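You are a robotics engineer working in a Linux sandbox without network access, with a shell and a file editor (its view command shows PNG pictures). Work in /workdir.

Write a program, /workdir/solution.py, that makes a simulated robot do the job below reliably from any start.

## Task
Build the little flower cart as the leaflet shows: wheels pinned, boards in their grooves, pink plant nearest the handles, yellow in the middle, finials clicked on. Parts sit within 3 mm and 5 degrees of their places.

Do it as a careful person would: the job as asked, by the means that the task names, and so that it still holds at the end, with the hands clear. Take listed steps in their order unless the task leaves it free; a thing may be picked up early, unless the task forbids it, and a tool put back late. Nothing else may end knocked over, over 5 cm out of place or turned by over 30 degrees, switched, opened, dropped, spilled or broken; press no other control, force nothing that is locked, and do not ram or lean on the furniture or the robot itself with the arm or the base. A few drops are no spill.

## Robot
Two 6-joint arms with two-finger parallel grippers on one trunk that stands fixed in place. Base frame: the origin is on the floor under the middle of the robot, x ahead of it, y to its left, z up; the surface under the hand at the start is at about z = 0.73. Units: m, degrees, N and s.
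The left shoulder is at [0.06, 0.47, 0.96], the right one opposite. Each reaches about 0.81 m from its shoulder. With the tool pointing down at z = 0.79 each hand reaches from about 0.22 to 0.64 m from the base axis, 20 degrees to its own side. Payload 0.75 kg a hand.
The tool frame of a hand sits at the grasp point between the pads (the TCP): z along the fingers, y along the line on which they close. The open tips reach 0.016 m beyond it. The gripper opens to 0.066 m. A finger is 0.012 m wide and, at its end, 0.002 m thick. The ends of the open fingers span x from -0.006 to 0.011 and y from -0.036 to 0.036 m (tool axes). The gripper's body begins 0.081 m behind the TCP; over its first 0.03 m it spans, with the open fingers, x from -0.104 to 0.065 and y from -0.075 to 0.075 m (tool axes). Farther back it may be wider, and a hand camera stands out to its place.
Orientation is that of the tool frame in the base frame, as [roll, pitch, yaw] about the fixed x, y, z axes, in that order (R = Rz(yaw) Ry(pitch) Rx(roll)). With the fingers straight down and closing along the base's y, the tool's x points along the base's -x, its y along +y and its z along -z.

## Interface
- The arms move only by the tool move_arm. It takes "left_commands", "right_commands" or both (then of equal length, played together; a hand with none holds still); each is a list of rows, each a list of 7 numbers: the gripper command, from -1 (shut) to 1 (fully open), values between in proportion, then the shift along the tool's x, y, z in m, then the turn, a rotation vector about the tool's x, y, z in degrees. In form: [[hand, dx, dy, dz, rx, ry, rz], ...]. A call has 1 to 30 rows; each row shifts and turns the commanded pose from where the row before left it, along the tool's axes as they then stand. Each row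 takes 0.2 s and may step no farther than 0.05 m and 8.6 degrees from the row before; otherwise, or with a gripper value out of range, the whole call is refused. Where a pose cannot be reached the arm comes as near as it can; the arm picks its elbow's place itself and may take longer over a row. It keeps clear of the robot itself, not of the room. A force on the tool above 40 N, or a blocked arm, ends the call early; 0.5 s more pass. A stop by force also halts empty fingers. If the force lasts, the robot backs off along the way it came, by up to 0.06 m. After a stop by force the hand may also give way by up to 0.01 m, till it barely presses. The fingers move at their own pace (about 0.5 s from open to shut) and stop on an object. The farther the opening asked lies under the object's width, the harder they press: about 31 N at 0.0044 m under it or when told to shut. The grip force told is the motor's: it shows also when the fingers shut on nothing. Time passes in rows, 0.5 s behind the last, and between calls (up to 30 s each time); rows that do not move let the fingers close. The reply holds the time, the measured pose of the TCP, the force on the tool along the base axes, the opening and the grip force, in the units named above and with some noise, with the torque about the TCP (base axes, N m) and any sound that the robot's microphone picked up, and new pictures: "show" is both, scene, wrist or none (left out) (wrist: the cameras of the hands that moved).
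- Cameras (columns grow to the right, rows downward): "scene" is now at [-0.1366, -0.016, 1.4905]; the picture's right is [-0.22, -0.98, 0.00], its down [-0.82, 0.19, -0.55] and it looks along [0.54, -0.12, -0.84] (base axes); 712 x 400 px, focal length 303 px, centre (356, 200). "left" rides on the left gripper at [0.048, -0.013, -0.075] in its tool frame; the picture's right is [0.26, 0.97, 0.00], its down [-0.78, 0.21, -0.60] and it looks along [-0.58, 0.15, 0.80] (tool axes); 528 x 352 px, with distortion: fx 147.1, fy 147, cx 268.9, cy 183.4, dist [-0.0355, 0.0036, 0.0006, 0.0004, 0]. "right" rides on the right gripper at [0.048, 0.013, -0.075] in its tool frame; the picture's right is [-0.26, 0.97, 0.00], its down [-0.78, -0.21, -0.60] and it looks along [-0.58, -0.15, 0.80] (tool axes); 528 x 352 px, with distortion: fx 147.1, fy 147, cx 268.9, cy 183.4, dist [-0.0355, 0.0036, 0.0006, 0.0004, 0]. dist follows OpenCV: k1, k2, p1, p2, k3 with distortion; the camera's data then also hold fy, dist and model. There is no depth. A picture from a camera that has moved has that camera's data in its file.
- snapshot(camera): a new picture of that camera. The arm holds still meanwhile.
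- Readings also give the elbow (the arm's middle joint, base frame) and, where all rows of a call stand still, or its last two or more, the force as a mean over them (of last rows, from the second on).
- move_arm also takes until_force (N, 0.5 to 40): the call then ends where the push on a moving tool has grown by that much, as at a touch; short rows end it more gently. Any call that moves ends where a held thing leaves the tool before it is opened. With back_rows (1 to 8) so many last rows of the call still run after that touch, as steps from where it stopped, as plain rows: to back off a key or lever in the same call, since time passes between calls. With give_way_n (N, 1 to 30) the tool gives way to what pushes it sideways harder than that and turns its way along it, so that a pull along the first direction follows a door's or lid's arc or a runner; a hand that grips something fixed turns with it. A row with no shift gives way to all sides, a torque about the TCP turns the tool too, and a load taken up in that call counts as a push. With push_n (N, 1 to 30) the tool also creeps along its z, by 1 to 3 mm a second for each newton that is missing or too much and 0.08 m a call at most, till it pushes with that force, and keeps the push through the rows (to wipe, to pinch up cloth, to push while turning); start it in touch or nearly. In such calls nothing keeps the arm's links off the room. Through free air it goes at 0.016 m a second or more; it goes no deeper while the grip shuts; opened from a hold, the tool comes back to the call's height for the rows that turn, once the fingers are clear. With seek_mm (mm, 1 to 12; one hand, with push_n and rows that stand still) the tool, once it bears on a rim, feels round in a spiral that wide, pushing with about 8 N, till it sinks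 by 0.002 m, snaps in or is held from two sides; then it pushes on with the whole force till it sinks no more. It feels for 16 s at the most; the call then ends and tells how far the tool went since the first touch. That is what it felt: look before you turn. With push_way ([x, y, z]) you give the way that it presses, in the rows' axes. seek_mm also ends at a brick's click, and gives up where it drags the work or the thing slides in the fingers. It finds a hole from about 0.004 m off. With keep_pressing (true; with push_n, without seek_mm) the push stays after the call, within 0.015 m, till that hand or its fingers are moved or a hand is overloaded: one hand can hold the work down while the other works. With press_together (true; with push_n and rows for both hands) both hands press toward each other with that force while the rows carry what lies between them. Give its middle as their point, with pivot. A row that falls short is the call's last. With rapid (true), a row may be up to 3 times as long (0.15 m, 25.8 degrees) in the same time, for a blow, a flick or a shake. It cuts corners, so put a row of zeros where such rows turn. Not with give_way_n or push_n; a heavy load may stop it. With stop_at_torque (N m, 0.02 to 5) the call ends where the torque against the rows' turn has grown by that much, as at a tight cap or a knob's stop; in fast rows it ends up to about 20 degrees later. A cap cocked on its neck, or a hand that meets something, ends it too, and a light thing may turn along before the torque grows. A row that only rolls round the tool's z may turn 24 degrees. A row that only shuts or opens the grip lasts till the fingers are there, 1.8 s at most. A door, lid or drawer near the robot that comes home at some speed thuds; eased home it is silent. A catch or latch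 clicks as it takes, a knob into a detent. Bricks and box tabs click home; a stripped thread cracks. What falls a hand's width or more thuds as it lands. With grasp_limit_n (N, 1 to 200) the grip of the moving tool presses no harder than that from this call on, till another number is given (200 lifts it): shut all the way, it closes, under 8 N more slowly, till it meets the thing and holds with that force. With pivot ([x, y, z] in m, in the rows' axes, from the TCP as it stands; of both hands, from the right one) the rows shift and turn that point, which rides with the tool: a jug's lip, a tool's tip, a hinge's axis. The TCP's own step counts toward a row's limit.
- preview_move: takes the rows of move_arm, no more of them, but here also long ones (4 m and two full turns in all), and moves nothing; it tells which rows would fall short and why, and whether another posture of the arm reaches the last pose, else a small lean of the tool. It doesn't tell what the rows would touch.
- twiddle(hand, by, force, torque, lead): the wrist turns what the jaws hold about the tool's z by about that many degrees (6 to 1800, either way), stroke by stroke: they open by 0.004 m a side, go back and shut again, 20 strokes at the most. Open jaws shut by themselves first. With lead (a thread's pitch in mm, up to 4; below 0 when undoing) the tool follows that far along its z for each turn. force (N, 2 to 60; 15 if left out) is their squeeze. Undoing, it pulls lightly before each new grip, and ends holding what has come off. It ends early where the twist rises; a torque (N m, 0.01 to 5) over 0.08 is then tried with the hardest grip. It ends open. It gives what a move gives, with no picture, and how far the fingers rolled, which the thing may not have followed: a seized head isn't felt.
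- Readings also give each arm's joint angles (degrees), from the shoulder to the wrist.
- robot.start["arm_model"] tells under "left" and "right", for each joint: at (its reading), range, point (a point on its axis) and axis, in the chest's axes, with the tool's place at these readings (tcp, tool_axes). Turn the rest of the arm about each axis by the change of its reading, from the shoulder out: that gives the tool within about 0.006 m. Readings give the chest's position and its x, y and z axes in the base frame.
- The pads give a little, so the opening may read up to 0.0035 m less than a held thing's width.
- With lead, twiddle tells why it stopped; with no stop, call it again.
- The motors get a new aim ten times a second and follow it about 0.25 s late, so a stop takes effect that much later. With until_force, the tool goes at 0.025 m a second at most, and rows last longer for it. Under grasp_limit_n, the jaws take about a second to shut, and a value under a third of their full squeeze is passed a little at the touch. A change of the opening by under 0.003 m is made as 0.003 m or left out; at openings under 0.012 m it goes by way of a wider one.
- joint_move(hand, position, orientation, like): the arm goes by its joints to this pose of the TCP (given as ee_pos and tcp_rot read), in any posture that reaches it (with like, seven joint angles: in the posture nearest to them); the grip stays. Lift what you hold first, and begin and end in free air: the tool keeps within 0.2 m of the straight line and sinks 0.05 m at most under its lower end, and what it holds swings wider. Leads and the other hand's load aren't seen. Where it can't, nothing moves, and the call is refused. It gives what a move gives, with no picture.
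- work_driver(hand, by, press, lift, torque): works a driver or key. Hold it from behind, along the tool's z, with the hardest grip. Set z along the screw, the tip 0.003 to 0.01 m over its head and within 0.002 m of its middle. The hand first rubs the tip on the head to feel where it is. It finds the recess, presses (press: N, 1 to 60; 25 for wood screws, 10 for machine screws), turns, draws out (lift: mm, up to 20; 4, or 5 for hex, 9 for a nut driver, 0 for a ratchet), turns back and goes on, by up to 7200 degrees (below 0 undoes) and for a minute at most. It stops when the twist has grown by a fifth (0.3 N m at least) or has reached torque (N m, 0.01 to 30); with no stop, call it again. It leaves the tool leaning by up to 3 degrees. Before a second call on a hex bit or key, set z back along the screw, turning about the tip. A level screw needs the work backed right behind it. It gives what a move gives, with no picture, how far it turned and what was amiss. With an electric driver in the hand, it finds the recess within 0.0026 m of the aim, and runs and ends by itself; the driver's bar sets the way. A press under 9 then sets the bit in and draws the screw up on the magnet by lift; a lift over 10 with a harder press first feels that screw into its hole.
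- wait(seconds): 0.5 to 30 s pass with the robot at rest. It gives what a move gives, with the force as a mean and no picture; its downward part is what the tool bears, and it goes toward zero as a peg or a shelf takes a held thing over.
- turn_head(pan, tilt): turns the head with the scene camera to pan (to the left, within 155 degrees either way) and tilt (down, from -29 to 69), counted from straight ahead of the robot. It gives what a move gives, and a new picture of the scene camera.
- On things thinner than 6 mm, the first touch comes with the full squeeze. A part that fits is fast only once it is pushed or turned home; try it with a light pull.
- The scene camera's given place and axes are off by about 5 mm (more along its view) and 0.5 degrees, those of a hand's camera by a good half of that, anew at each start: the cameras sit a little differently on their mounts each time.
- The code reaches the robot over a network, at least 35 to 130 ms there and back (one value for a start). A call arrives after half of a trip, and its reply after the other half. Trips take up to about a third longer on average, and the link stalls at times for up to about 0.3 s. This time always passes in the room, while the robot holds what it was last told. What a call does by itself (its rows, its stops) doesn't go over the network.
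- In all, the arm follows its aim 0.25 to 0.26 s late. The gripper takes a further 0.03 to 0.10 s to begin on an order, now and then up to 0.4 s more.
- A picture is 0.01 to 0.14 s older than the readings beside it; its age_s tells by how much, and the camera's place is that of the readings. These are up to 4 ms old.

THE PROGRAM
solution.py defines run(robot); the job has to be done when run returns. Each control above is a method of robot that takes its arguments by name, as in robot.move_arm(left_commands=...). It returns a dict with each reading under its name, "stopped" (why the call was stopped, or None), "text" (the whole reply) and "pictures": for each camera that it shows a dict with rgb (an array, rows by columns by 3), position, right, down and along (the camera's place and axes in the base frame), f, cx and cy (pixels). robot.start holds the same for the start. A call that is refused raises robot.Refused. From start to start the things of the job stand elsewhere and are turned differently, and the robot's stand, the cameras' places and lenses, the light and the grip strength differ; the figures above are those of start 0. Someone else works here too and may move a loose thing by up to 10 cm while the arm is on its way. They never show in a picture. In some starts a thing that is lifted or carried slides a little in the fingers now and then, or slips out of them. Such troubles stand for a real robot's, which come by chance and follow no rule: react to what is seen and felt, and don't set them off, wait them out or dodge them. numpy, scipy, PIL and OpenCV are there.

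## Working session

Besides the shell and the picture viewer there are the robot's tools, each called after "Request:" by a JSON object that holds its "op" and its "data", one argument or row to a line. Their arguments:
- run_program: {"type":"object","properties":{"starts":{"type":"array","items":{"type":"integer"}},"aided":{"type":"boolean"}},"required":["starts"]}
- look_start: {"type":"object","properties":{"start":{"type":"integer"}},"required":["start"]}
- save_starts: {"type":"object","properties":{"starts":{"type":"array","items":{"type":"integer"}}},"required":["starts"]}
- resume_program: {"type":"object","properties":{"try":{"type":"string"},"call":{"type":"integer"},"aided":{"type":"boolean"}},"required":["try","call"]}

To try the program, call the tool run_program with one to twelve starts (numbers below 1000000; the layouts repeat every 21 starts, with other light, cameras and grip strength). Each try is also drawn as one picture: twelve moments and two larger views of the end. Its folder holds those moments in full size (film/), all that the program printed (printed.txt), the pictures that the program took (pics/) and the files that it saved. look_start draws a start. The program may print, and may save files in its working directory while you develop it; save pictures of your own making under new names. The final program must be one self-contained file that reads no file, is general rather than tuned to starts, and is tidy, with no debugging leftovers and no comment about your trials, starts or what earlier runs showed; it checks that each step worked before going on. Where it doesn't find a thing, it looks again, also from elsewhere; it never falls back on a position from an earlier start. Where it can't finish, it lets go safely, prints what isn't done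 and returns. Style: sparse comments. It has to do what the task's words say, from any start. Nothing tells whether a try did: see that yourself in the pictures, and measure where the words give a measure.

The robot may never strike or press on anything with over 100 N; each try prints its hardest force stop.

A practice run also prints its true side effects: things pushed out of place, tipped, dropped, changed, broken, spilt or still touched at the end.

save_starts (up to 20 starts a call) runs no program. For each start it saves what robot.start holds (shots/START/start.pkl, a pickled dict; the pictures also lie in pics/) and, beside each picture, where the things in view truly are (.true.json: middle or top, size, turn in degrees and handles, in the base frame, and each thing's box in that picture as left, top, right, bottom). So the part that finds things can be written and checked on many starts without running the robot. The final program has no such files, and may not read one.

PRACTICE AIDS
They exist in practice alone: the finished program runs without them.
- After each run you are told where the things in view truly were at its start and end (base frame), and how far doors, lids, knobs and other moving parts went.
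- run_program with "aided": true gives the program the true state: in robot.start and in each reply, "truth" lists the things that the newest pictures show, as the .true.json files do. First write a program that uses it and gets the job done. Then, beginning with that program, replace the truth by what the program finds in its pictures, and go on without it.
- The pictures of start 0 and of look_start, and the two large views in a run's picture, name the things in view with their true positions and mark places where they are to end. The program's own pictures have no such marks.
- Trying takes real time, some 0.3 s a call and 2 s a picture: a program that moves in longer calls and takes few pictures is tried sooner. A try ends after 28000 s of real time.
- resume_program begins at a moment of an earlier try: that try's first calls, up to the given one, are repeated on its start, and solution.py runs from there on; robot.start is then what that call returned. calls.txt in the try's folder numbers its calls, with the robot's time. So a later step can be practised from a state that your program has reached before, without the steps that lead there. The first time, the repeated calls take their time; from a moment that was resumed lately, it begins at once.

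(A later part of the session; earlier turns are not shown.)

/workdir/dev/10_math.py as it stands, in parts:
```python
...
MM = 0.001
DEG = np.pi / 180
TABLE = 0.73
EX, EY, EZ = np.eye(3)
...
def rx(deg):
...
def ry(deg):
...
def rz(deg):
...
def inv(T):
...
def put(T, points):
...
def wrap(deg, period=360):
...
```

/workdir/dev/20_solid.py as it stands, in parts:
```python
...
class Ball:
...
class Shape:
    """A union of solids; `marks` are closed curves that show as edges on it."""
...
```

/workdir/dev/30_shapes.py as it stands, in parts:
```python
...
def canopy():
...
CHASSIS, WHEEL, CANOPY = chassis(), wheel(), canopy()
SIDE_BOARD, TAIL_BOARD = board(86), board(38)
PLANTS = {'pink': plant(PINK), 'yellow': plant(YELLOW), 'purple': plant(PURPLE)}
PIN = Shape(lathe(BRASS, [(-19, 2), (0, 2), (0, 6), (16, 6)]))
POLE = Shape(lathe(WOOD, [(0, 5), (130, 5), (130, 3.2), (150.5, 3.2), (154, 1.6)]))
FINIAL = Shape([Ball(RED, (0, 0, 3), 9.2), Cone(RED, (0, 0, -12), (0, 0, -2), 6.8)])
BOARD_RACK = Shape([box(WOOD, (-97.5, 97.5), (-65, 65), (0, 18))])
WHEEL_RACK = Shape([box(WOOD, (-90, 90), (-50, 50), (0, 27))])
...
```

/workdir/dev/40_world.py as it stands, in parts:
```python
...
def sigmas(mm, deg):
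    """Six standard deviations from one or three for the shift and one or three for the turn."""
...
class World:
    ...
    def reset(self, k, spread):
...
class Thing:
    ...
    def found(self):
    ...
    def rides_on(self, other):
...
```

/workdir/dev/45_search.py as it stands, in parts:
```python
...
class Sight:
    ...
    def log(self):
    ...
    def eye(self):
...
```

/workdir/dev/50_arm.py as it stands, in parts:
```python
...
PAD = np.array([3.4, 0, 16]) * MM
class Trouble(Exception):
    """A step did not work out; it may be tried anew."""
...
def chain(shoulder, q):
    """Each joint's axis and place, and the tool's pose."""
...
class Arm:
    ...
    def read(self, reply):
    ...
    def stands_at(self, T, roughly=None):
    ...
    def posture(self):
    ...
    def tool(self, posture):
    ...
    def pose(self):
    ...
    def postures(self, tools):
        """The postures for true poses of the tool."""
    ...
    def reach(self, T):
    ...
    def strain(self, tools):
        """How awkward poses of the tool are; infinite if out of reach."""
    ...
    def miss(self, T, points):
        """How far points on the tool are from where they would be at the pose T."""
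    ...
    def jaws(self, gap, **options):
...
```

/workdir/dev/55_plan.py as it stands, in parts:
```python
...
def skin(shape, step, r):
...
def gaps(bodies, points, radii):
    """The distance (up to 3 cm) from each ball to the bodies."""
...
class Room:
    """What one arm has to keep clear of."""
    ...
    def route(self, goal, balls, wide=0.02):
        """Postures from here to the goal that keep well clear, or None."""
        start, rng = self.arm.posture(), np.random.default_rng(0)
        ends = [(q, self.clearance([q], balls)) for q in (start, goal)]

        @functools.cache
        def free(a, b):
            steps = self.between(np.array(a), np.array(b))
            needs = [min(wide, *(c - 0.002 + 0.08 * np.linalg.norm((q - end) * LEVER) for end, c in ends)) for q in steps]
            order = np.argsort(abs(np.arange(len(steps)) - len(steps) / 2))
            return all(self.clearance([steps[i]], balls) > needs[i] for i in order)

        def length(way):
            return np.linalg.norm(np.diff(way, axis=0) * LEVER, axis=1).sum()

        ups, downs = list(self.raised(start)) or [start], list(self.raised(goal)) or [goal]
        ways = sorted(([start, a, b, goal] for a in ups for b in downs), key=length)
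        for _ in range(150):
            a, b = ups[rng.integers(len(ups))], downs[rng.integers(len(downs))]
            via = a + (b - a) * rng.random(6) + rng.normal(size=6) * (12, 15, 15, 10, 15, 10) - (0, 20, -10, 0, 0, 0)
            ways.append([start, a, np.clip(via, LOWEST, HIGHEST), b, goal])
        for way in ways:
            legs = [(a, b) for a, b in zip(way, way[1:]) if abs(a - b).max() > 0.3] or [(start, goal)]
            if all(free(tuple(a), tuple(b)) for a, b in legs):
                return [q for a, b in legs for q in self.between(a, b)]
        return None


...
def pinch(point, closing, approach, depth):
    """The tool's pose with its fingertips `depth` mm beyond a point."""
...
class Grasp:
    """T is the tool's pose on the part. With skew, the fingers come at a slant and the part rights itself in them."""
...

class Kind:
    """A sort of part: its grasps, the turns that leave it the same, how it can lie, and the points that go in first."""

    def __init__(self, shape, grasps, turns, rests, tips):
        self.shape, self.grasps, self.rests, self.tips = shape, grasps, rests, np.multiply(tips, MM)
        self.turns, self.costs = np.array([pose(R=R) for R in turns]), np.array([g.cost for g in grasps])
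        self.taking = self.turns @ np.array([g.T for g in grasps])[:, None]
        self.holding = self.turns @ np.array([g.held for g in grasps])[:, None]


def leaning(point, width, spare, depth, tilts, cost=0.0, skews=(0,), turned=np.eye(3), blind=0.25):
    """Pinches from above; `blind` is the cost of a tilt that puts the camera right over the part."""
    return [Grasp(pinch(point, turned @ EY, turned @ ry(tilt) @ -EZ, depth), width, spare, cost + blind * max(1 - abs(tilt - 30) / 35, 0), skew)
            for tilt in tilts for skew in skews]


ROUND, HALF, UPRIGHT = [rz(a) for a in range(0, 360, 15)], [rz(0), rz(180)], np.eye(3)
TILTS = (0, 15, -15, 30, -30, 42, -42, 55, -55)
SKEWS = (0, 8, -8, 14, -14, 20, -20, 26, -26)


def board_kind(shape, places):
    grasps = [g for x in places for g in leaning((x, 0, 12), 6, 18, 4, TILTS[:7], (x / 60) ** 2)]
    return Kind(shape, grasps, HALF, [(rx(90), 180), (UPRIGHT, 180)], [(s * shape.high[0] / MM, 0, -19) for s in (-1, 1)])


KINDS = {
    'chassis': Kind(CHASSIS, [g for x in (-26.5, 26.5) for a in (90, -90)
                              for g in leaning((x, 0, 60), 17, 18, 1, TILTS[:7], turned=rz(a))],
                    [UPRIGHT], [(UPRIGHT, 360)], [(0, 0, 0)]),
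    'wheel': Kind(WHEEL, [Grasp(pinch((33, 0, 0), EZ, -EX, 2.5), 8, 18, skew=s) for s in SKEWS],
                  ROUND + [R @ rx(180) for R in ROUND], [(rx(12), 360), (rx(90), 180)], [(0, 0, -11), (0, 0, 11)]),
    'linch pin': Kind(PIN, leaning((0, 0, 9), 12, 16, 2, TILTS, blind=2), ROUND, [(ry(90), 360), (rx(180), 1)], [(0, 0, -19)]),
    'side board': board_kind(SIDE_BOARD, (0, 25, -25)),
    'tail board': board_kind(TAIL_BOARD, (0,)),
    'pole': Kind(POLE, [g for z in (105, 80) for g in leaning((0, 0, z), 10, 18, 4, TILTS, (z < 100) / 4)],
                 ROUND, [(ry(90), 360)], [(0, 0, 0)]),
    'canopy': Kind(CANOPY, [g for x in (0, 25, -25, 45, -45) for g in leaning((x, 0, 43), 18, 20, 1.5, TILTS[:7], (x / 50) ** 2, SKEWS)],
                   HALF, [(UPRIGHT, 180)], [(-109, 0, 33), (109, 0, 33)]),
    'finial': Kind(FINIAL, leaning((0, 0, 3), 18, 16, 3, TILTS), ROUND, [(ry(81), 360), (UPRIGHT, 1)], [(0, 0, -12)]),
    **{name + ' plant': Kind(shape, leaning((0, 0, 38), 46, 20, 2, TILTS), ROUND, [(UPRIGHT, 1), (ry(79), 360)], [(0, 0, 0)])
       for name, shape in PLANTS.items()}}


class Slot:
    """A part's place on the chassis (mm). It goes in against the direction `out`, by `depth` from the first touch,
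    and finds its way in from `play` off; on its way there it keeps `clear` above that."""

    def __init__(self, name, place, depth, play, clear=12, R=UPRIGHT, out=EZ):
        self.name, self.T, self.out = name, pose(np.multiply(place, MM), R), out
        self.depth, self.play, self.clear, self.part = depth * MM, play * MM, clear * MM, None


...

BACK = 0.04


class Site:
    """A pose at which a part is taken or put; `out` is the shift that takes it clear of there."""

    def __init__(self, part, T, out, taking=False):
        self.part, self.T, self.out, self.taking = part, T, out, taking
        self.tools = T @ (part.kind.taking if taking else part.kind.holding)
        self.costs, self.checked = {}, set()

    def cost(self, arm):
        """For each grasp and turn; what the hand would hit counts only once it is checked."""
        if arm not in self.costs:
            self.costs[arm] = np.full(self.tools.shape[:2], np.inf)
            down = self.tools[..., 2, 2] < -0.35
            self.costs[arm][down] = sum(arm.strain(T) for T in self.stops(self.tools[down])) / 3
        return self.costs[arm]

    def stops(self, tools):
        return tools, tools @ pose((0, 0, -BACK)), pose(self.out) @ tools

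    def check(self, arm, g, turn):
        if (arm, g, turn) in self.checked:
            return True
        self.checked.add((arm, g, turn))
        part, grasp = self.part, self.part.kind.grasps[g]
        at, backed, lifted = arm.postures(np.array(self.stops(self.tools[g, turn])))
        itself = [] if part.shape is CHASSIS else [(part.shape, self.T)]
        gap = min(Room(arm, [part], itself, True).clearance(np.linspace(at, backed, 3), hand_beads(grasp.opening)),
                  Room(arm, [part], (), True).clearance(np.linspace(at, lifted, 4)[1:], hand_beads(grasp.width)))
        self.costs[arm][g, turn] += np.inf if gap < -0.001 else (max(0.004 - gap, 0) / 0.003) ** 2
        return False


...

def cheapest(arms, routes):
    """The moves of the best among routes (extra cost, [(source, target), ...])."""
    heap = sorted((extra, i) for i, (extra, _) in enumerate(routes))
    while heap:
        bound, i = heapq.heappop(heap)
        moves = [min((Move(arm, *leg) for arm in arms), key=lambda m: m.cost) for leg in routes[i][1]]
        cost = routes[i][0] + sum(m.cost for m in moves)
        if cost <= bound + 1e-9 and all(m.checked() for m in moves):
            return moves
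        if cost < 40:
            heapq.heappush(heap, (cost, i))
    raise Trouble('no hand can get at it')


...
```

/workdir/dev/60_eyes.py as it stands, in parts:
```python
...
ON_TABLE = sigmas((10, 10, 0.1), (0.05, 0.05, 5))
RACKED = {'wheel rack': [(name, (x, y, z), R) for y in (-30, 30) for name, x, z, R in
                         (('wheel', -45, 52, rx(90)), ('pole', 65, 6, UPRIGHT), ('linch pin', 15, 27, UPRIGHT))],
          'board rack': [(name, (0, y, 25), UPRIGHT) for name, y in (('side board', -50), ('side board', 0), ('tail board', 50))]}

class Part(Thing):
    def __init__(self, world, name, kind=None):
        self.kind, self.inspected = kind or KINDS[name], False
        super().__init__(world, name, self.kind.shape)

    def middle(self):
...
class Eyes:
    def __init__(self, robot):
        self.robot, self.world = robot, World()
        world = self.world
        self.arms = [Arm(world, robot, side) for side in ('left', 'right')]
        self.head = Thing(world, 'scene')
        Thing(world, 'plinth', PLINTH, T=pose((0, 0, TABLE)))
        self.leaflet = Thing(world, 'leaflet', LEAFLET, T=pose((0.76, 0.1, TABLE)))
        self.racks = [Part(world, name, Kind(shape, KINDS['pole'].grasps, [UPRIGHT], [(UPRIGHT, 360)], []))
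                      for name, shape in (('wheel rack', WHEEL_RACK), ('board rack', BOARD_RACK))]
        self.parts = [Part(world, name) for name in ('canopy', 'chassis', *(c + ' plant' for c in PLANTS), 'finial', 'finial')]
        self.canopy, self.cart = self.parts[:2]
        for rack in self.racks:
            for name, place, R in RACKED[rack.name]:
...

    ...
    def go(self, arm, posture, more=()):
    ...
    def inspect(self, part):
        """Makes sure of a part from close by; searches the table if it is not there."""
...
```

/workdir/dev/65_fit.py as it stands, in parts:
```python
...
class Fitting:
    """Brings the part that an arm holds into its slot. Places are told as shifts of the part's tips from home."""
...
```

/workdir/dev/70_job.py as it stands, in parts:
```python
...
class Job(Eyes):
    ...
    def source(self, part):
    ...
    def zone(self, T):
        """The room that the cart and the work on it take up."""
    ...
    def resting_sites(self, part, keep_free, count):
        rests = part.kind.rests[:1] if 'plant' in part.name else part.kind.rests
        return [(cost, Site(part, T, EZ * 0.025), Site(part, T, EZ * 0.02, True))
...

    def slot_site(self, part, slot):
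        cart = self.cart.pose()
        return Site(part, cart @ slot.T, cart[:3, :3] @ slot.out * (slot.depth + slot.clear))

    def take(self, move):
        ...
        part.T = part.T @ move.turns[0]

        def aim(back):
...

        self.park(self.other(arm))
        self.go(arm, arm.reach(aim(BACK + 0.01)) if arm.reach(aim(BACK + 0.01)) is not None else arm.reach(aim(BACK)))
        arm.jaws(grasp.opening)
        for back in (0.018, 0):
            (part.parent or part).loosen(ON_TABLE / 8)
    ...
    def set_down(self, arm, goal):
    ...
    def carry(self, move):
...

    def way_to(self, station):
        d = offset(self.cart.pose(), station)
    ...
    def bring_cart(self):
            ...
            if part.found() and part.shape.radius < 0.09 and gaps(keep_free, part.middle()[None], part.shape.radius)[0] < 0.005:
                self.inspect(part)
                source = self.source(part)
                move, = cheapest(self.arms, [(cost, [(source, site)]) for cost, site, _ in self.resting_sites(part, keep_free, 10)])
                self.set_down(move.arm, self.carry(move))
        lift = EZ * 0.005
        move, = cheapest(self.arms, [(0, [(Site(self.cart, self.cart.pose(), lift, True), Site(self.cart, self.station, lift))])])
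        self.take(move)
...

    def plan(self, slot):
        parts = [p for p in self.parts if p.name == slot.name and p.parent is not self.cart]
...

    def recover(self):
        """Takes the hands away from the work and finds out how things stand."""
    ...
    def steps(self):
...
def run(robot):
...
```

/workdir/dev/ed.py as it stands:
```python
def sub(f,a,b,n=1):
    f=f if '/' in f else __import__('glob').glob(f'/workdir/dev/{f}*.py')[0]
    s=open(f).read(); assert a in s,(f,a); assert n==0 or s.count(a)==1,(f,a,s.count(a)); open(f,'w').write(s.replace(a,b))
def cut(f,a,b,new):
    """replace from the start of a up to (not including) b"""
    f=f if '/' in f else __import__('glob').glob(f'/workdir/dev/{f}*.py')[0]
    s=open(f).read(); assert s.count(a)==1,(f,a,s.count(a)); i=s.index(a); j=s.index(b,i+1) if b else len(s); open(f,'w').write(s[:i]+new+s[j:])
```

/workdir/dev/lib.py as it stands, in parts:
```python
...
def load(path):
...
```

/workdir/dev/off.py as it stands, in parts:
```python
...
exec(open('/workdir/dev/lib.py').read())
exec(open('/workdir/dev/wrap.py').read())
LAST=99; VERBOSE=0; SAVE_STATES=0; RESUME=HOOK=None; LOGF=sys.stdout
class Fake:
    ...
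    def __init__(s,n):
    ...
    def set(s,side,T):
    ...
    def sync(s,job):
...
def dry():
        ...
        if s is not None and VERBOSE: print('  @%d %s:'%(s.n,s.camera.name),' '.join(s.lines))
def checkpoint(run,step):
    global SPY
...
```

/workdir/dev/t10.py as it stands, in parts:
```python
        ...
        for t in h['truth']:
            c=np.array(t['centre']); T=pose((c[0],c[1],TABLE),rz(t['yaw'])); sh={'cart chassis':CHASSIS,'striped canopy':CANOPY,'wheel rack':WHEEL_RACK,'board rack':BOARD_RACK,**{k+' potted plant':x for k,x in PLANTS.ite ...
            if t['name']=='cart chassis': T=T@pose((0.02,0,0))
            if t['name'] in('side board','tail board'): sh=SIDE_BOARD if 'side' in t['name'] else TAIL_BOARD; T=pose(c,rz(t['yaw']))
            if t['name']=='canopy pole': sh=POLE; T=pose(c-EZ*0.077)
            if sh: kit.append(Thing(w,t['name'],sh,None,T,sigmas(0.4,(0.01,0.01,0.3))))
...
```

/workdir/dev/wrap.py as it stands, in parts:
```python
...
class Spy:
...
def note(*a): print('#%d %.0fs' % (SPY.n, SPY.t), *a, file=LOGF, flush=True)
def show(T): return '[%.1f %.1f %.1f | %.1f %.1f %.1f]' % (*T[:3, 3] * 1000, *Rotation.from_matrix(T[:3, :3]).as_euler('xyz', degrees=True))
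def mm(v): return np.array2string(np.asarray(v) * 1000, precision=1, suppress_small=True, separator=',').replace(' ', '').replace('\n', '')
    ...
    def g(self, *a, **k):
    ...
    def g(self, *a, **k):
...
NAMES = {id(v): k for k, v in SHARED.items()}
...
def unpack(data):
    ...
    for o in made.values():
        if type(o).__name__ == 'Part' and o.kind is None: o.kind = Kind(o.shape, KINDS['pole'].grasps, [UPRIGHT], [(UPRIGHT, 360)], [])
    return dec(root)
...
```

```bash
cd /workdir && cat >> dev/off.py <<'EOF'
import re,ast
def layout(s):
    L=[]
    for f in glob.glob(f'/workdir/shots/{s}/pics/*.true.json')+glob.glob(f'/workdir/shots/{s}/*.true.json'):
        d=json.load(open(f)); L+=d if isinstance(d,list) else d.get('things',[])
    if s<10:
        for x in pickle.load(open(f'/workdir/runs/011_start{s}/log.pkl','rb')):
            for r in x:
                if isinstance(r,dict) and r.get('truth'): L+=r['truth']
    U=[]
    for t in L:
        if 'centre' in t and not any(u['name']==t['name'] and np.linalg.norm(np.subtract(u['centre'],t['centre']))<0.02 for u in U): U.append(t)
    return U
def from_truth(s):
    global SPY
    SPY=Spy(Fake(s)); job=Job(SPY); SPY.robot.sync(job); L=layout(s); get=lambda n:[t for t in L if t['name']==n]
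    flat=lambda t:pose((*t['centre'][:2],TABLE),rz(t['yaw'])); sg=sigmas((1,1,0.1),(0.05,0.05,0.3)); miss=[]
    job.canopy.set(None,flat(get('striped canopy')[0]),sg); job.cart.set(None,flat(get('cart chassis')[0])@pose((0.02,0,0)),sg)
    for p,c in zip(job.parts[2:5],PLANTS): p.set(None,flat(get(c+' potted plant')[0]),sg)
    F=get('ball finial')
    for p,t in zip(job.parts[5:7],F+[dict(centre=[0.6,0.5-0.1*i,0.739],yaw=50) for i in range(2)]): p.set(None,pose(t['centre'],rz(t['yaw']+180)@ry(81)),sg)
    W=get('wheel rack'); B=get('board rack'); wh=get('cart wheel'); po=get('canopy pole'); sb=get('side board'); tb=get('tail board')
    if W: T=flat(W[0])
    elif len(wh)==2: T=pose((*np.mean([t['centre'][:2] for t in wh],0),TABLE),rz(wh[0]['yaw']))@pose((0.045,0,0))
    elif len(po)==2: T=pose((*np.mean([t['centre'][:2] for t in po],0),TABLE),rz(po[0]['yaw']))@pose((-0.065,0,0))
    else: T=pose((0.58,-0.27,TABLE),rz(-88)); miss.append('W')
    job.racks[0].set(None,T,sg)
    if B: T=flat(B[0])
    elif tb: T=flat(tb[0])@pose((0,-0.05,0))
    elif len(sb)==2: T=pose((*np.mean([t['centre'][:2] for t in sb],0),TABLE),rz(sb[0]['yaw']))@pose((0,0.025,0))
    else: T=pose((0.47,0.31,TABLE),rz(-88)); miss.append('B')
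    job.racks[1].set(None,T,sg)
    lying=[t for t in get('linch pin') if t['centre'][2]<0.745]; pins=[p for p in job.parts if p.name=='linch pin']
    for p,t in zip(pins,lying): p.set(None,pose(t['centre'],rz(t['yaw'])@ry(90))@pose((0,0,0.0015)),sg)
    for p in job.parts+job.racks: p.inspected=True
    for a in job.arms:
        a.stands_at(pose(a.shoulder*(1,1.17,1)+(0.24,0,0.09),ry(180)))
        job.world.reset(a.k_offsets,np.eye(6)*(0.15*DEG)**2); job.world.reset(a.camera.k,np.diag(sigmas(0.4,0.15)**2))
    SPY.robot.sync(job); job.info='W %s lying %d finials %d %s'%(show(job.racks[0].T),len(lying),len(F),miss); return job
EOF
cat > /tmp/c.py <<'EOF'
exec(open('/workdir/dev/off.py').read())
dry()
for s in range(20):
    job=from_truth(s); out=''
    for p in job.parts:
        if p.name=='wheel': p.parent=p.T=None
    for p in job.parts:
        if p.name=='linch pin':
            src=job.source(p)
            try:
                m,=cheapest(job.arms,[(0,[(src,src)])]); out+=' | %s %s cost %.1f g%d'%(mm(p.middle()),m.arm.side,m.cost,m.g)
            except Trouble: out+=' | %s NONE'%mm(p.middle())
    print(s,job.info,out)
EOF
python /tmp/c.py
```

```text
0 W [584.0 -270.0 730.0 | 0.0 0.0 -88.0] lying 0 finials 2 []  | [554.5,-286.,755.5] right cost 0.5 g2 | [614.5,-283.9,755.5] right cost 1.2 g4
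1 W [617.0 -259.0 730.0 | 0.0 0.0 -112.0] lying 0 finials 2 []  | [583.6,-261.7,755.5] right cost 0.7 g2 | [639.2,-284.1,755.5] right cost 7.4 g8
2 W [597.0 -292.0 730.0 | 0.0 0.0 -86.0] lying 0 finials 1 []  | [568.1,-309.1,755.5] right cost 0.5 g2 | [628.,-304.9,755.5] right cost 1.2 g4
3 W [650.2 -112.5 730.0 | 0.0 0.0 -91.0] lying 2 finials 2 []  | [563.,-173.,736.] right cost 4.2 g8 | [515.,-280.,736.] NONE
4 W [623.0 -268.0 730.0 | 0.0 0.0 -117.0] lying 0 finials 2 []  | [589.5,-267.7,755.5] right cost 0.8 g2 | [642.9,-295.,755.5] right cost 7.5 g8
5 W [623.0 -155.0 730.0 | 0.0 0.0 -98.0] lying 1 finials 2 []  | [422.,-125.,736.] NONE | [650.6,-174.,755.5] NONE
6 W [629.0 -247.0 730.0 | 0.0 0.0 -73.0] lying 0 finials 2 []  | [604.7,-270.1,755.5] right cost 0.4 g2 | [662.1,-252.6,755.5] right cost 1.3 g4
7 W [577.0 -200.0 730.0 | 0.0 0.0 -57.0] lying 0 finials 2 []  | [560.,-228.9,755.5] right cost 0.3 g2 | [610.3,-196.2,755.5] right cost 1.0 g4
8 W [619.0 -206.0 730.0 | 0.0 0.0 -85.0] lying 0 finials 2 []  | [590.4,-223.6,755.5] right cost 0.5 g2 | [650.2,-218.3,755.5] right cost 2.2 g6
9 W [585.0 -245.0 730.0 | 0.0 0.0 -90.0] lying 2 finials 2 []  | [389.,-145.,736.] right cost 4.0 g8 | [663.,-218.,736.] NONE
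10 W [613.1 -275.5 730.0 | 0.0 0.0 -102.0] lying 0 finials 2 []  | [580.7,-284.,755.5] right cost 0.6 g2 | [639.4,-296.4,755.5] right cost 2.2 g6
11 W [590.4 -248.9 730.0 | 0.0 0.0 -87.0] lying 1 finials 1 []  | [478.,-161.,736.] NONE | [621.1,-262.3,755.5] right cost 1.2 g4
12 W [569.0 -181.0 730.0 | 0.0 0.0 -123.0] lying 0 finials 1 []  | [535.7,-177.2,755.5] right cost 1.1 g2 | [586.,-209.9,755.5] NONE
13 W [580.0 -289.0 730.0 | 0.0 0.0 -91.0] lying 1 finials 1 []  | [479.,-224.,736.] NONE | [609.7,-304.5,755.5] right cost 1.2 g4
14 W [556.4 -263.9 730.0 | 0.0 0.0 -94.0] lying 1 finials 2 []  | [388.,-180.,736.] right cost 6.9 g8 | [585.2,-280.9,755.5] right cost 1.3 g4
15 W [546.2 -243.3 730.0 | 0.0 0.0 -84.0] lying 0 finials 2 []  | [517.9,-261.3,755.5] right cost 0.5 g2 | [577.6,-255.,755.5] right cost 1.2 g4
16 W [561.5 -273.9 730.0 | 0.0 0.0 -81.0] lying 1 finials 2 []  | [693.,-229.,736.] NONE | [593.5,-284.1,755.5] right cost 1.2 g4
17 W [592.6 -292.5 730.0 | 0.0 0.0 -88.0] lying 0 finials 1 []  | [563.1,-308.5,755.5] right cost 0.5 g2 | [623.1,-306.4,755.5] right cost 1.2 g4
18 W [609.0 -211.0 730.0 | 0.0 0.0 -58.0] lying 0 finials 2 []  | [591.5,-239.6,755.5] right cost 0.3 g2 | [642.4,-207.8,755.5] right cost 1.0 g4
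19 W [575.0 -257.0 730.0 | 0.0 0.0 -93.0] lying 0 finials 1 []  | [544.3,-270.4,755.5] right cost 0.6 g2 | [604.2,-273.5,755.5] right cost 1.3 g4
```

```bash
cd /workdir && cat > /tmp/e.py <<'EOF'
exec(open('/workdir/dev/ed.py').read())
sub('55',"ROUND, HALF, UPRIGHT = [rz(a) for a in range(0, 360, 15)]","ROUND, HALF, UPRIGHT = [rz(a) for a in range(0, 360, 10)]")
sub('55',"SKEWS = (","ANY_TILT = TILTS + tuple(s * tilt for tilt in range(68, 150, 11) for s in (1, -1))\nSKEWS = (")
sub('55',"leaning((0, 0, 9), 12, 16, 2, TILTS, blind=2)","leaning((0, 0, 9), 12, 10, 2, ANY_TILT, blind=2)")
sub('55',"leaning((0, 0, 3), 18, 16, 3, TILTS)","leaning((0, 0, 3), 18, 12, 3, ANY_TILT)")
sub('55',"""[g for z in (105, 80) for g in leaning((0, 0, z), 10, 18, 4, TILTS, (z < 100) / 4)],
                 ROUND, [(ry(90), 360)]""","""leaning((0, 0, 110), 10, 18, 4, TILTS) + leaning((0, 0, 80), 10, 14, 2, ANY_TILT, 1),
                 ROUND, [(UPRIGHT, 1), (ry(90), 360)]""")
sub('55',"""        self.turns, self.costs =""","""        for g in grasps:
            points = put(inv(g.held), skin(shape, 0.008, 0)[:, :3])
            g.back = max(0.04, PAD[2] + 0.012 - points[np.linalg.norm(points[:, :2], axis=1) < 0.025, 2].min())
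        self.turns, self.costs =""")
sub('55',"        self.holding = self.turns @ np.array([g.held for g in grasps])[:, None]\n","        self.holding = self.turns @ np.array([g.held for g in grasps])[:, None]\n        self.backing = np.array([pose((0, 0, -g.back)) for g in grasps])[:, None]\n")
sub('55',"BACK = 0.04\n\n\n","")
sub('55',"        self.costs, self.checked = {}, set()\n","        self.stops = np.array([self.tools, self.tools @ part.kind.backing, pose(out) @ self.tools])\n        self.costs, self.checked = {}, set()\n")
sub('55',"sum(arm.strain(T) for T in self.stops(self.tools[down])) / 3","arm.strain(self.stops[:, down]).mean(0)")
cut('55',"    def stops(","    def check","")
sub('55',"arm.postures(np.array(self.stops(self.tools[g, turn])))","arm.postures(self.stops[:, g, turn])")
sub('55',"def cheapest(arms, routes):","def cheapest(arms, routes, limit=40):")
sub('55',"if cost < 40:","if cost < limit:")
sub('55',"    raise Trouble('no hand can get at it')","    return None")
sub('55','''(extra cost, [(source, target), ...])."""''','''(extra cost, [(source, target), ...]), or None."""''')
sub('65',"pose((0, 0, -BACK))","pose((0, 0, -arm.grasp.back))")
sub('70',"self.go(arm, arm.reach(aim(BACK + 0.01)) if arm.reach(aim(BACK + 0.01)) is not None else arm.reach(aim(BACK)))\n        arm.jaws(grasp.opening)","arm.jaws(grasp.opening)\n        self.go(arm, arm.reach(aim(grasp.back)))")
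sub('70',"for back in (0.018, 0):","for back in (grasp.back - 0.02, 0):")
sub('70',"pose((0, 0, -BACK))","pose((0, 0, -arm.grasp.back))")
sub('70',"rests = part.kind.rests[:1] if 'plant' in part.name else part.kind.rests","rests = part.kind.rests[:1 + (part.name == 'finial')]")
cut('70',"                self.inspect(part)\n                source = self.source(part)\n","        lift = EZ * 0.005","                self.set_aside(part, keep_free)\n")
sub('70',"move, = cheapest(self.arms, [(0, [(Site(self.cart, self.cart.pose(), lift, True), Site(self.cart, self.station, lift))])])","move = self.best([(0, [(Site(self.cart, self.cart.pose(), lift, True), Site(self.cart, self.station, lift))])])")
sub('70',"    def way_to(",'''    def best(self, routes):
        moves = cheapest(self.arms, routes)
        if moves is None:
            raise Trouble(f'no hand can get at the {routes[0][1][0][0].part.name}' if routes else 'the table is full')
        return moves[0]

    def set_aside(self, part, keep_free):
        self.inspect(part)
        source = self.source(part)
        move = self.best([(cost, [(source, site)]) for cost, site, _ in self.resting_sites(part, keep_free, 10)])
        self.set_down(move.arm, self.carry(move))

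    def way_to(''')
cut('70',"    def plan(","    def recover",'''    def routes(self, parts, slot):
        """The ways to the slot: straight there, or with a new hold after a stop on the table."""
        routes = []
        for part in parts:
            source, target = self.source(part), self.slot_site(part, slot)
            routes.append((0, [(source, target)]))
            if part.shape.radius < 0.08 and part.name not in ('wheel', 'tail board'):
                routes += [(4 + cost, [(source, down), (up, target)])
                           for cost, down, up in self.resting_sites(part, [self.zone(self.cart.pose())], 5)]
        return routes

    def clear_way(self, part):
        """Sets aside the small thing, if any, that keeps the hands from getting at a part."""
        def cost():
            source = self.source(part)
            moves = cheapest(self.arms, [(0, [(source, source)])], 12)
            return moves[0].cost if moves else 99

        best, blocker = cost() - 4.5, None
        for other in self.parts if best > 1 else ():
            if other is not part and other.found() and other.shape.radius < 0.08 and other.parent in (None, self.racks[0]):
                if np.linalg.norm(other.middle() - part.middle()) < 0.16:
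                    T, other.T = other.T, None
                    best, blocker = min((best, blocker), (cost(), other), key=lambda option: option[0])
                    other.T = T
        if blocker:
            self.set_aside(blocker, [self.zone(self.cart.pose()), (Shape([Ball(UNKNOWN, (0, 0, 0), 120)]), pose(part.middle()))])

    def fill(self, slot):
        for _ in range(4):
            parts = [p for p in self.parts if p.name == slot.name and not p.rides_on(self.cart)]
            parts = [p for p in parts if p.parent in self.arms] or parts
            for part in parts:
                self.inspect(part)
            if len(parts) == 1 and parts[0].parent not in self.arms:
                self.clear_way(parts[0])
            move = self.best(self.routes(parts, slot))
            goal = self.carry(move)
            if move.target.slot:
                return Fitting(self, move.arm, slot, move.turns[1]).run()
            self.set_down(move.arm, goal)
        raise Trouble(f'no good hold on the {slot.name}')

''')
sub('70',"(slot.depth + slot.clear))\n","(slot.depth + slot.clear), slot=slot)\n")
sub('55',"""    def __init__(self, part, T, out, taking=False):
        self.part, self.T, self.out, self.taking = part, T, out, taking""","""    def __init__(self, part, T, out, taking=False, slot=None):
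        self.part, self.T, self.out, self.slot = part, T, out, slot""")
EOF
python /tmp/e.py; cat > dev/dryall.py <<'EOF'
exec(open('/workdir/dev/off.py').read())
import io,warnings; warnings.simplefilter('ignore')
dry(); V='-v' in sys.argv
for s in [int(a) for a in sys.argv[1:] if a.isdigit()]:
    job=from_truth(s); LOGF=io.StringIO(); t0=time.time(); err=''; cpu=[]
    for i,step in enumerate(job.steps()):
        if i==0: continue
        t=time.time(); note('STEP',i)
        try: step()
        except Trouble as e: err='FAILED step %d: %s'%(i,e); break
        cpu.append(round(time.time()-t))
    L=LOGF.getvalue().split('\n'); takes=[]
    for l in L:
        m=re.search(r'TAKE (.*) (left|right) cost (\S+) g\d+ skew (\S+) .* tilt (\d+) (\d+)',l)
        if m: takes.append('%s:%s%s(%s/%s)'%(m[1][:3],m[2][0],m[3],m[5],m[6]))
        m=re.search(r'watch (\d) (\d+)',l)
        if m: takes[-1]+='w'+(m[2] if m[1]=='2' else '!!')
    print(s,err,'calls',SPY.n,'cpu',cpu,'\n   ',' '.join(takes),flush=True)
    if V: print('\n'.join(l for l in L if 'measure' not in l and 'touch' not in l))
EOF
export OMP_NUM_THREADS=1 OPENBLAS_NUM_THREADS=1; (timeout 550 python dev/dryall.py 0 1 2 3 4 5 > /tmp/d0.txt 2>&1 &  timeout 550 python dev/dryall.py 9 11 12 13 16 > /tmp/d1.txt 2>&1; wait); cat /tmp/d0.txt /tmp/d1.txt
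```

```text
Traceback (most recent call last):
  File "/workdir/dev/dryall.py", line 5, in <module>
    job=from_truth(s); LOGF=io.StringIO(); t0=time.time(); err=''; cpu=[]
  File "<string>", line 61, in from_truth
  File "/workdir/dev/70_job.py", line 7, in __init__
    super().__init__(robot)
    ~~~~~~~~~~~~~~~~^^^^^^^
  File "/workdir/dev/60_eyes.py", line 37, in __init__
    self.racks = [Part(world, name, Kind(shape, KINDS['pole'].grasps, [UPRIGHT], [(UPRIGHT, 360)], []))
                                    ~~~~^^^^^^^^^^^^^^^^^^^^^^^^^^^^^^^^^^^^^^^^^^^^^^^^^^^^^^^^^^^^^^
  File "/workdir/dev/55_plan.py", line 138, in __init__
    g.back = max(0.04, PAD[2] + 0.012 - points[np.linalg.norm(points[:, :2], axis=1) < 0.025, 2].min())
                                        ~~~~~~~~~~~~~~~~~~~~~~~~~~~~~~~~~~~~~~~~~~~~~~~~~~~~~~~~~~~~^^
ValueError: zero-size array to reduction operation minimum which has no identity
Traceback (most recent call last):
  File "/workdir/dev/dryall.py", line 5, in <module>
    job=from_truth(s); LOGF=io.StringIO(); t0=time.time(); err=''; cpu=[]
  File "<string>", line 61, in from_truth
  File "/workdir/dev/70_job.py", line 7, in __init__
    super().__init__(robot)
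    ~~~~~~~~~~~~~~~~^^^^^^^
  File "/workdir/dev/60_eyes.py", line 37, in __init__
    self.racks = [Part(world, name, Kind(shape, KINDS['pole'].grasps, [UPRIGHT], [(UPRIGHT, 360)], []))
                                    ~~~~^^^^^^^^^^^^^^^^^^^^^^^^^^^^^^^^^^^^^^^^^^^^^^^^^^^^^^^^^^^^^^
  File "/workdir/dev/55_plan.py", line 138, in __init__
    g.back = max(0.04, PAD[2] + 0.012 - points[np.linalg.norm(points[:, :2], axis=1) < 0.025, 2].min())
                                        ~~~~~~~~~~~~~~~~~~~~~~~~~~~~~~~~~~~~~~~~~~~~~~~~~~~~~~~~~~~~^^
ValueError: zero-size array to reduction operation minimum which has no identity
```

```bash
cd /workdir && cat > /tmp/e.py <<'EOF'
exec(open('/workdir/dev/ed.py').read())
cut('55',"class Kind:","def leaning",'''class Kind:
    """A sort of part: how it can lie, its grasps, the turns that leave it the same, and the points that go in first."""

    def __init__(self, shape, rests, grasps=(), turns=(np.eye(3),), tips=()):
        self.shape, self.rests, self.grasps, self.tips = shape, rests, grasps, np.multiply(tips, MM)
        for g in grasps:
            points = put(inv(g.held), skin(shape, 0.008, 0)[:, :3])
            g.back = PAD[2] + 0.012 - points[np.linalg.norm(points[:, :2], axis=1) < 0.025, 2].min(initial=-0.012)
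        self.turns, self.costs = np.array([pose(R=R) for R in turns]), np.array([g.cost for g in grasps])
        taking, holding, self.backing = (np.reshape(poses, (-1, 1, 4, 4)) for poses in (
            [g.T for g in grasps], [g.held for g in grasps], [pose((0, 0, -g.back)) for g in grasps]))
        self.taking, self.holding = self.turns @ taking, self.turns @ holding


''')
cut('55',"def board_kind","class Slot",'''def board_kind(shape, places):
    grasps = [g for x in places for g in leaning((x, 0, 12), 6, 18, 4, TILTS[:7], (x / 60) ** 2)]
    return Kind(shape, [(rx(90), 180), (UPRIGHT, 180)], grasps, HALF, [(s * shape.high[0] / MM, 0, -19) for s in (-1, 1)])


KINDS = {
    'wheel rack': Kind(WHEEL_RACK, [(UPRIGHT, 360)]),
    'board rack': Kind(BOARD_RACK, [(UPRIGHT, 360)]),
    'chassis': Kind(CHASSIS, [(UPRIGHT, 360)], [g for x in (-26.5, 26.5) for a in (90, -90)
                                                for g in leaning((x, 0, 60), 17, 18, 1, TILTS[:7], turned=rz(a))]),
    'wheel': Kind(WHEEL, [(rx(12), 360), (rx(90), 180)], [Grasp(pinch((33, 0, 0), EZ, -EX, 2.5), 8, 18, skew=s) for s in SKEWS],
                  ROUND + [R @ rx(180) for R in ROUND], [(0, 0, -11), (0, 0, 11)]),
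    'linch pin': Kind(PIN, [(ry(90), 360), (rx(180), 1)], leaning((0, 0, 9), 12, 10, 2, ANY_TILT, blind=2), ROUND, [(0, 0, -19)]),
    'side board': board_kind(SIDE_BOARD, (0, 25, -25)),
    'tail board': board_kind(TAIL_BOARD, (0,)),
    'pole': Kind(POLE, [(UPRIGHT, 1), (ry(90), 360)],
                 leaning((0, 0, 110), 10, 18, 4, TILTS) + leaning((0, 0, 80), 10, 14, 2, ANY_TILT, 1), ROUND, [(0, 0, 0)]),
    'canopy': Kind(CANOPY, [(UPRIGHT, 180)], [g for x in (0, 25, -25, 45, -45)
                                              for g in leaning((x, 0, 43), 18, 20, 1.5, TILTS[:7], (x / 50) ** 2, SKEWS)],
                   HALF, [(-109, 0, 33), (109, 0, 33)]),
    'finial': Kind(FINIAL, [(ry(81), 360), (UPRIGHT, 1)], leaning((0, 0, 3), 18, 12, 3, ANY_TILT), ROUND, [(0, 0, -12)]),
    **{name + ' plant': Kind(shape, [(UPRIGHT, 1), (ry(79), 360)], leaning((0, 0, 38), 46, 20, 2, TILTS), ROUND, [(0, 0, 0)])
       for name, shape in PLANTS.items()}}


''')
cut('60',"        self.racks = [Part(","        self.parts =","        self.racks = [Part(world, name) for name in RACKED]\n")
sub('60',"def __init__(self, world, name, kind=None):\n        self.kind, self.inspected = kind or KINDS[name], False","def __init__(self, world, name):\n        self.kind, self.inspected = KINDS[name], False")
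sub('dev/wrap.py',"o.kind = Kind(o.shape, KINDS['pole'].grasps, [UPRIGHT], [(UPRIGHT, 360)], [])","o.kind = KINDS[o.name]")
EOF
python /tmp/e.py
export OMP_NUM_THREADS=1 OPENBLAS_NUM_THREADS=1; (timeout 550 python dev/dryall.py 0 1 2 3 4 5 > /tmp/d0.txt 2>&1 &  timeout 550 python dev/dryall.py 9 11 12 13 16 > /tmp/d1.txt 2>&1; wait); cat /tmp/d0.txt /tmp/d1.txt
```

```text
0 FAILED step 4: no hand can get at the linch pin calls 155 cpu [1, 1, 1] 
    cha:l0.2(0/0) whe:r0.5(0/20) whe:r0.5(8/0)
1  calls 1110 cpu [2, 1, 1, 2, 3, 2, 2, 5, 2, 9, 4, 2, 2, 3, 2, 2] 
    pin:r0.0(0/0) cha:l0.9(15/15) whe:r0.1(10/0) whe:r1.4(17/10) lin:r0.6(15/15)w186 lin:r4.4(55/55)w137 tai:l0.7(0/0)w176 sid:l0.2(0/0)w205 sid:l0.2(0/0)w153 pin:r0.4(15/15)w176 yel:r0.0(0/0)w191 pur:r0.0(0/0)w143 pol:r0.9(30/30)w169 pol:r0.0(0/0)w146 can:l3.2(20/15)w174 fin:l1.7(39/42)w126 fin:l1.7(39/42)w153
2  calls 1156 cpu [2, 1, 1, 2, 2, 2, 2, 5, 2, 9, 4, 2, 2, 3, 2, 3] 
    pin:r0.0(0/0) cha:l0.4(0/0) whe:r0.1(0/0) whe:r0.6(8/10) lin:r0.5(15/15)w186 lin:r3.2(15/15)w164 tai:l0.7(0/0)w176 sid:l0.2(0/0)w205 sid:l0.3(0/0)w153 pin:r0.4(15/15)w176 yel:r0.0(0/0)w191 pur:r0.1(0/0)w143 pol:r0.8(30/30)w169 pol:r0.0(0/0)w146 can:l3.2(20/15)w174 fin:l1.8(39/42)w126 fin:l0.3(9/9) fin:l1.7(39/42)w153
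3 FAILED step 3: no hand can get at the wheel calls 117 cpu [1, 1] 
    cha:l0.4(0/0) whe:r2.7(28/0)
4 FAILED step 9: no free way for the right arm calls 544 cpu [1, 1, 1, 2, 3, 2, 2, 5] 
    cha:r0.2(0/0) whe:r0.2(10/0) whe:r1.6(17/10) lin:r0.6(15/15)w186 lin:r4.4(55/55)w137 tai:l0.7(0/0)w176 sid:l0.2(0/0)w205 sid:l0.2(0/0)w153 pin:l1.4(30/30)
5 FAILED step 9: no free way for the right arm calls 713 cpu [3, 1, 2, 2, 2, 2, 2, 5] 
    pin:l0.0(0/0) pur:r1.2(30/30) lin:r0.3(0/0) cha:l0.1(0/0) whe:r1.4(17/0) pol:r0.2(15/15) whe:r3.0(36/10) lin:r1.5(30/30)w155 lin:r4.5(35/55)w137 tai:l0.7(0/0)w176 sid:l0.2(0/0)w205 sid:l0.2(0/0)w153 pin:l0.0(0/0)
9 FAILED step 4: no hand can get at the linch pin calls 238 cpu [2, 1, 1] 
    yel:r0.0(0/0) lin:r0.3(0/0) cha:l0.4(0/0) whe:r0.1(0/0) whe:r0.6(13/10)
11  calls 1144 cpu [2, 1, 1, 2, 11, 2, 2, 6, 2, 9, 4, 2, 2, 3, 2, 2] 
    pin:r0.3(0/0) yel:r0.0(0/0) cha:l0.7(15/15) whe:r0.1(0/0) whe:r0.6(13/10) lin:r1.2(30/30)w155 lin:r8.6(24/68)w125 tai:l0.6(0/0)w176 sid:l0.1(0/0)w205 sid:l0.2(0/0)w153 pin:r0.4(15/15)w176 yel:r0.0(0/0)w191 pur:r0.0(0/0)w143 pol:r0.8(30/30)w169 pol:r0.0(0/0)w146 can:l3.2(20/15)w174 fin:l1.7(39/42)w126 fin:l1.7(39/42)w153
12 FAILED step 14: no free way for the left arm calls 992 cpu [1, 1, 1, 2, 9, 2, 2, 5, 2, 9, 4, 2, 2] 
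    pur:r0.0(0/0) cha:l0.7(15/15) whe:r0.1(10/0) whe:r1.1(13/10) lin:r0.7(15/15)w186 lin:r3.9(55/35) lin:r7.0(48/42)w154 tai:l0.7(0/0)w176 sid:l0.1(0/0)w205 sid:l0.2(0/0)w153 pin:r0.3(15/15)w176 yel:r0.0(0/0)w191 pur:r0.0(0/0)w143 pol:r0.9(30/30)w169 pol:r0.0(0/0)w146 can:l1.3(30/30)
13  calls 1186 cpu [2, 1, 1, 2, 17, 2, 2, 5, 2, 9, 3, 2, 2, 3, 2, 2] 
    pin:r0.0(0/0) fin:l0.1(2/2) cha:l0.6(15/15) whe:r0.1(0/0) whe:r0.3(10/10) lin:r1.2(30/30)w155 lin:r0.5(0/0) lin:r4.6(35/55)w137 tai:l0.7(0/0)w176 sid:l0.2(0/0)w205 sid:l0.2(0/0)w153 pin:r0.4(15/15)w176 yel:r0.0(0/0)w191 pur:r0.0(0/0)w143 pol:r0.9(30/30)w169 pol:r0.0(0/0)w146 can:l3.2(20/15)w174 fin:l1.8(39/42)w126 fin:l3.2(13/68)w85
16 FAILED step 16: no free way for the left arm calls 1065 cpu [1, 1, 1, 2, 3, 2, 2, 5, 2, 10, 4, 2, 2, 3, 2] 
    cha:r0.2(0/0) whe:r0.1(0/0) whe:r0.3(0/10) lin:r1.2(30/30)w155 pol:r0.0(0/0) lin:r6.4(35/55)w131 tai:l0.7(0/0)w176 sid:l0.2(0/0)w194 sid:l0.3(0/0)w153 pin:r0.5(15/15)w176 yel:r0.0(0/0)w191 pur:r0.0(0/0)w143 pol:r0.9(30/30)w169 pol:r0.0(0/0)w146 can:l1.9(17/15)w174 fin:l1.9(26/55)w156 fin:l2.6(39/42)
```

```bash
cd /workdir && cat > /tmp/d.py <<'EOF'
exec(open('/workdir/dev/off.py').read())
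import io,warnings; warnings.simplefilter('ignore')
dry(); s=int(sys.argv[1]); job=from_truth(s); LOGF=io.StringIO()
def who(room,q,balls):
    _,pl,T=chain(room.arm.shoulder,q); P=np.r_[put(T,balls[:,:3]),np.linspace(pl[2],pl[3],8)]; r=np.r_[balls[:,3],np.full(8,.05)]
    g=[(gaps([b],P,r).min(),NAMES.get(id(b[0]),'?'),gaps([b],P,r).argmin()) for b in room.bodies]; g.sort()
    return [(round(a*1000),n,mm(balls[i,:3]) if i<len(balls) else 'fore') for a,n,i in g[:2]],round((P[:,2]-r).min()*1000-730)
f=Room.route
def route(s,goal,balls,*a):
    r=f(s,goal,balls,*a)
    if r is None: print('NO ROUTE',s.arm.side,s.arm.posture().round(),show(s.arm.pose()),who(s,s.arm.posture(),balls),'->',goal.round(),show(s.arm.tool(goal)),who(s,goal,balls))
    return r
Room.route=route
try:
    for i,step in enumerate(job.steps()):
        if i: step()
except Trouble as e:
    print(s,i,e,'cart',show(job.cart.pose())); print(''.join(traceback.format_tb(e.__traceback__)[1:5:2]))
    if 'get at' in str(e):
        slot=job.slots[i-2]
        for p in job.parts:
            if p.name==slot.name and not p.rides_on(job.cart):
                for site in job.source(p),job.slot_site(p,slot):
                    m=cheapest(job.arms,[(0,[(site,site)])]); print(show(site.T),m and (m[0].arm.side,m[0].cost,m[0].g))
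EOF
export OMP_NUM_THREADS=1 OPENBLAS_NUM_THREADS=1; (for s in 0 3 4 5; do python /tmp/d.py $s; done > /tmp/d0.txt 2>&1 & for s in 9 12 16; do python /tmp/d.py $s; done > /tmp/d1.txt 2>&1; wait); cat /tmp/d0.txt /tmp/d1.txt | cut -c1-420
```

```text
0 4 no hand can get at the linch pin cart [350.0 0.0 730.0 | 0.0 0.0 90.0]
  File "/workdir/dev/70_job.py", line 176, in fill
    move = self.best(self.routes(parts, slot))

[554.5 -286.0 757.0 | 0.0 0.0 -88.0] ('right', np.float64(0.4362670508932279), np.int64(2))
[430.8 40.0 775.0 | 0.0 0.0 90.0] ('left', np.float64(0.40561315701093414), np.int64(0))
[614.5 -283.9 757.0 | 0.0 0.0 -88.0] ('right', np.float64(1.1744032853176467), np.int64(4))
[430.8 40.0 775.0 | 0.0 0.0 90.0] ('left', np.float64(0.40561315701093414), np.int64(0))
3 3 no hand can get at the wheel cart [350.0 0.0 730.0 | 0.0 0.0 -90.0]
  File "/workdir/dev/70_job.py", line 176, in fill
    move = self.best(self.routes(parts, slot))

[681.0 -68.0 782.0 | 90.0 0.0 -91.0] None
[412.2 -40.0 769.0 | 90.0 0.0 -90.0] ('right', np.float64(0.19961257886688558), np.int64(0))
NO ROUTE right [ 81.  42.  86. -77.  63. -54.] [317.1 20.9 871.1 | -170.9 -63.6 -4.7] ([(23, 'PLINTH', '[-93.,17.,-107.]'), (30, 'BEYOND', '[-8.8,-21.4,-3.5]')], 88) -> [-18. -20. 113.   0.  88. -18.] [300.0 -549.9 1050.0 | -180.0 0.0 -180.0] ([(30, 'BEYOND', '[-8.8,-21.4,-3.5]'), (30, 'BOARD_RACK', '[-8.8,-21.4,-3.5]')], 303)
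4 9 no free way for the right arm cart [350.0 -0.0 730.0 | 0.0 0.0 -90.0]
  File "/workdir/dev/70_job.py", line 177, in fill
    goal = self.carry(move)
  File "<string>", line 30, in g

NO ROUTE right [ 81.  42.  86. -77.  63. -54.] [317.1 20.9 871.1 | -170.9 -63.6 -4.7] ([(23, 'PLINTH', '[-93.,17.,-107.]'), (30, 'BEYOND', '[-8.8,-21.4,-3.5]')], 88) -> [-18. -20. 113.   0.  88. -18.] [300.0 -549.9 1050.0 | -180.0 0.0 -180.0] ([(30, 'BEYOND', '[-8.8,-21.4,-3.5]'), (30, 'BOARD_RACK', '[-8.8,-21.4,-3.5]')], 303)
5 9 no free way for the right arm cart [350.0 -0.0 730.0 | 0.0 0.0 -90.0]
  File "/workdir/dev/70_job.py", line 177, in fill
    goal = self.carry(move)
  File "<string>", line 30, in g

9 4 no hand can get at the linch pin cart [350.0 -0.0 730.0 | 0.0 0.0 -90.0]
  File "/workdir/dev/70_job.py", line 176, in fill
    move = self.best(self.routes(parts, slot))

[370.0 -200.0 736.0 | 40.0 -90.0 0.0] ('right', np.float64(0.20393144633207924), np.int64(13))
[269.2 -40.0 775.0 | 0.0 0.0 -90.0] ('left', np.float64(0.5213758419110051), np.int64(2))
[661.5 -217.8 736.0 | -173.0 90.0 0.0] None
[269.2 -40.0 775.0 | 0.0 0.0 -90.0] ('left', np.float64(0.5213758419110051), np.int64(2))
NO ROUTE left [ 18. -20. 113.  -0.  88.  18.] [300.0 549.9 1050.0 | 180.0 0.0 180.0] ([(30, 'BEYOND', '[-8.8,-22.4,-3.5]'), (30, 'BOARD_RACK', '[-8.8,-22.4,-3.5]')], 303) -> [-81.  53.  55.  44.  85.  71.] [275.5 -36.2 856.6 | -178.5 -44.6 18.3] ([(20, 'PALM', '[54.,7.,-83.]'), (24, 'SIDE_BOARD', '[-1.6,13.7,16.]')], 113)
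NO ROUTE left [ 18. -20. 113.  -0.  88.  18.] [300.0 549.9 1050.0 | 180.0 0.0 180.0] ([(30, 'BEYOND', '[-8.8,-22.4,-3.5]'), (30, 'BOARD_RACK', '[-8.8,-22.4,-3.5]')], 303) -> [-84.  47.  69.  54.  74.   6.] [267.5 -40.6 866.7 | 131.6 -20.8 78.4] ([(30, 'BEYOND', '[-8.8,-22.4,-3.5]'), (30, 'BOARD_RACK', '[-8.8,-22.4,-3.5]')], 116)
NO ROUTE left [-17.  59.  48.  22.  50. -45.] [704.0 327.4 807.3 | 180.0 30.0 -163.0] ([(-2, 'LEAFLET', '[-32.8,-53.,67.7]'), (30, 'BEYOND', '[-8.8,-19.4,-3.5]')], 19) -> [-50.  19.  85. -23.  54.  51.] [350.0 29.3 976.3 | -180.0 30.0 90.0] ([(11, 'POLE', '[84.1,1.1,-20.6]'), (11, 'POLE', '[-105.8,-2.9,89.1]')], 188)
12 14 no free way for the left arm cart [350.0 0.0 730.0 | 0.0 0.0 -90.0]
  File "/workdir/dev/70_job.py", line 177, in fill
    goal = self.carry(move)
  File "/workdir/dev/60_eyes.py", line 58, in go
    raise Trouble(f'no free way for the {arm.side} arm')

NO ROUTE left [ 18. -20. 113.  -0.  88.  18.] [300.0 549.9 1050.0 | 180.0 0.0 180.0] ([(30, 'BEYOND', '[-8.8,-22.4,-3.5]'), (30, 'BOARD_RACK', '[-8.8,-22.4,-3.5]')], 303) -> [-81.  53.  55.  44.  85.  71.] [275.5 -36.2 856.6 | -178.5 -44.6 18.3] ([(20, 'PALM', '[54.,7.,-83.]'), (24, 'SIDE_BOARD', '[-1.6,13.7,16.]')], 113)
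NO ROUTE left [ 18. -20. 113.  -0.  88.  18.] [300.0 549.9 1050.0 | 180.0 0.0 180.0] ([(30, 'BEYOND', '[-8.8,-22.4,-3.5]'), (30, 'BOARD_RACK', '[-8.8,-22.4,-3.5]')], 303) -> [-84.  47.  69.  54.  74.   6.] [267.5 -40.6 866.7 | 131.6 -20.8 78.4] ([(30, 'BEYOND', '[-8.8,-22.4,-3.5]'), (30, 'BOARD_RACK', '[-8.8,-22.4,-3.5]')], 116)
NO ROUTE left [-33.  39. 102. -78.  19. -77.] [470.0 127.4 767.4 | -180.0 -39.0 -64.0] ([(18, 'CHASSIS', '[-24.,36.,-60.5]'), (23, 'CANOPY', '[17.,64.,-92.]')], 19) -> [-64.  33.  67.   5.  38.  -7.] [346.9 -103.7 978.9 | 180.0 42.0 120.0] ([(12, 'POLE', '[13.4,-6.8,24.1]'), (19, 'CANOPY', '[8.3,-2.8,28.7]')], 221)
16 16 no free way for the left arm cart [350.0 -0.0 730.0 | 0.0 0.0 -90.0]
  File "/workdir/dev/70_job.py", line 177, in fill
    goal = self.carry(move)
  File "/workdir/dev/60_eyes.py", line 58, in go
    raise Trouble(f'no free way for the {arm.side} arm')
```

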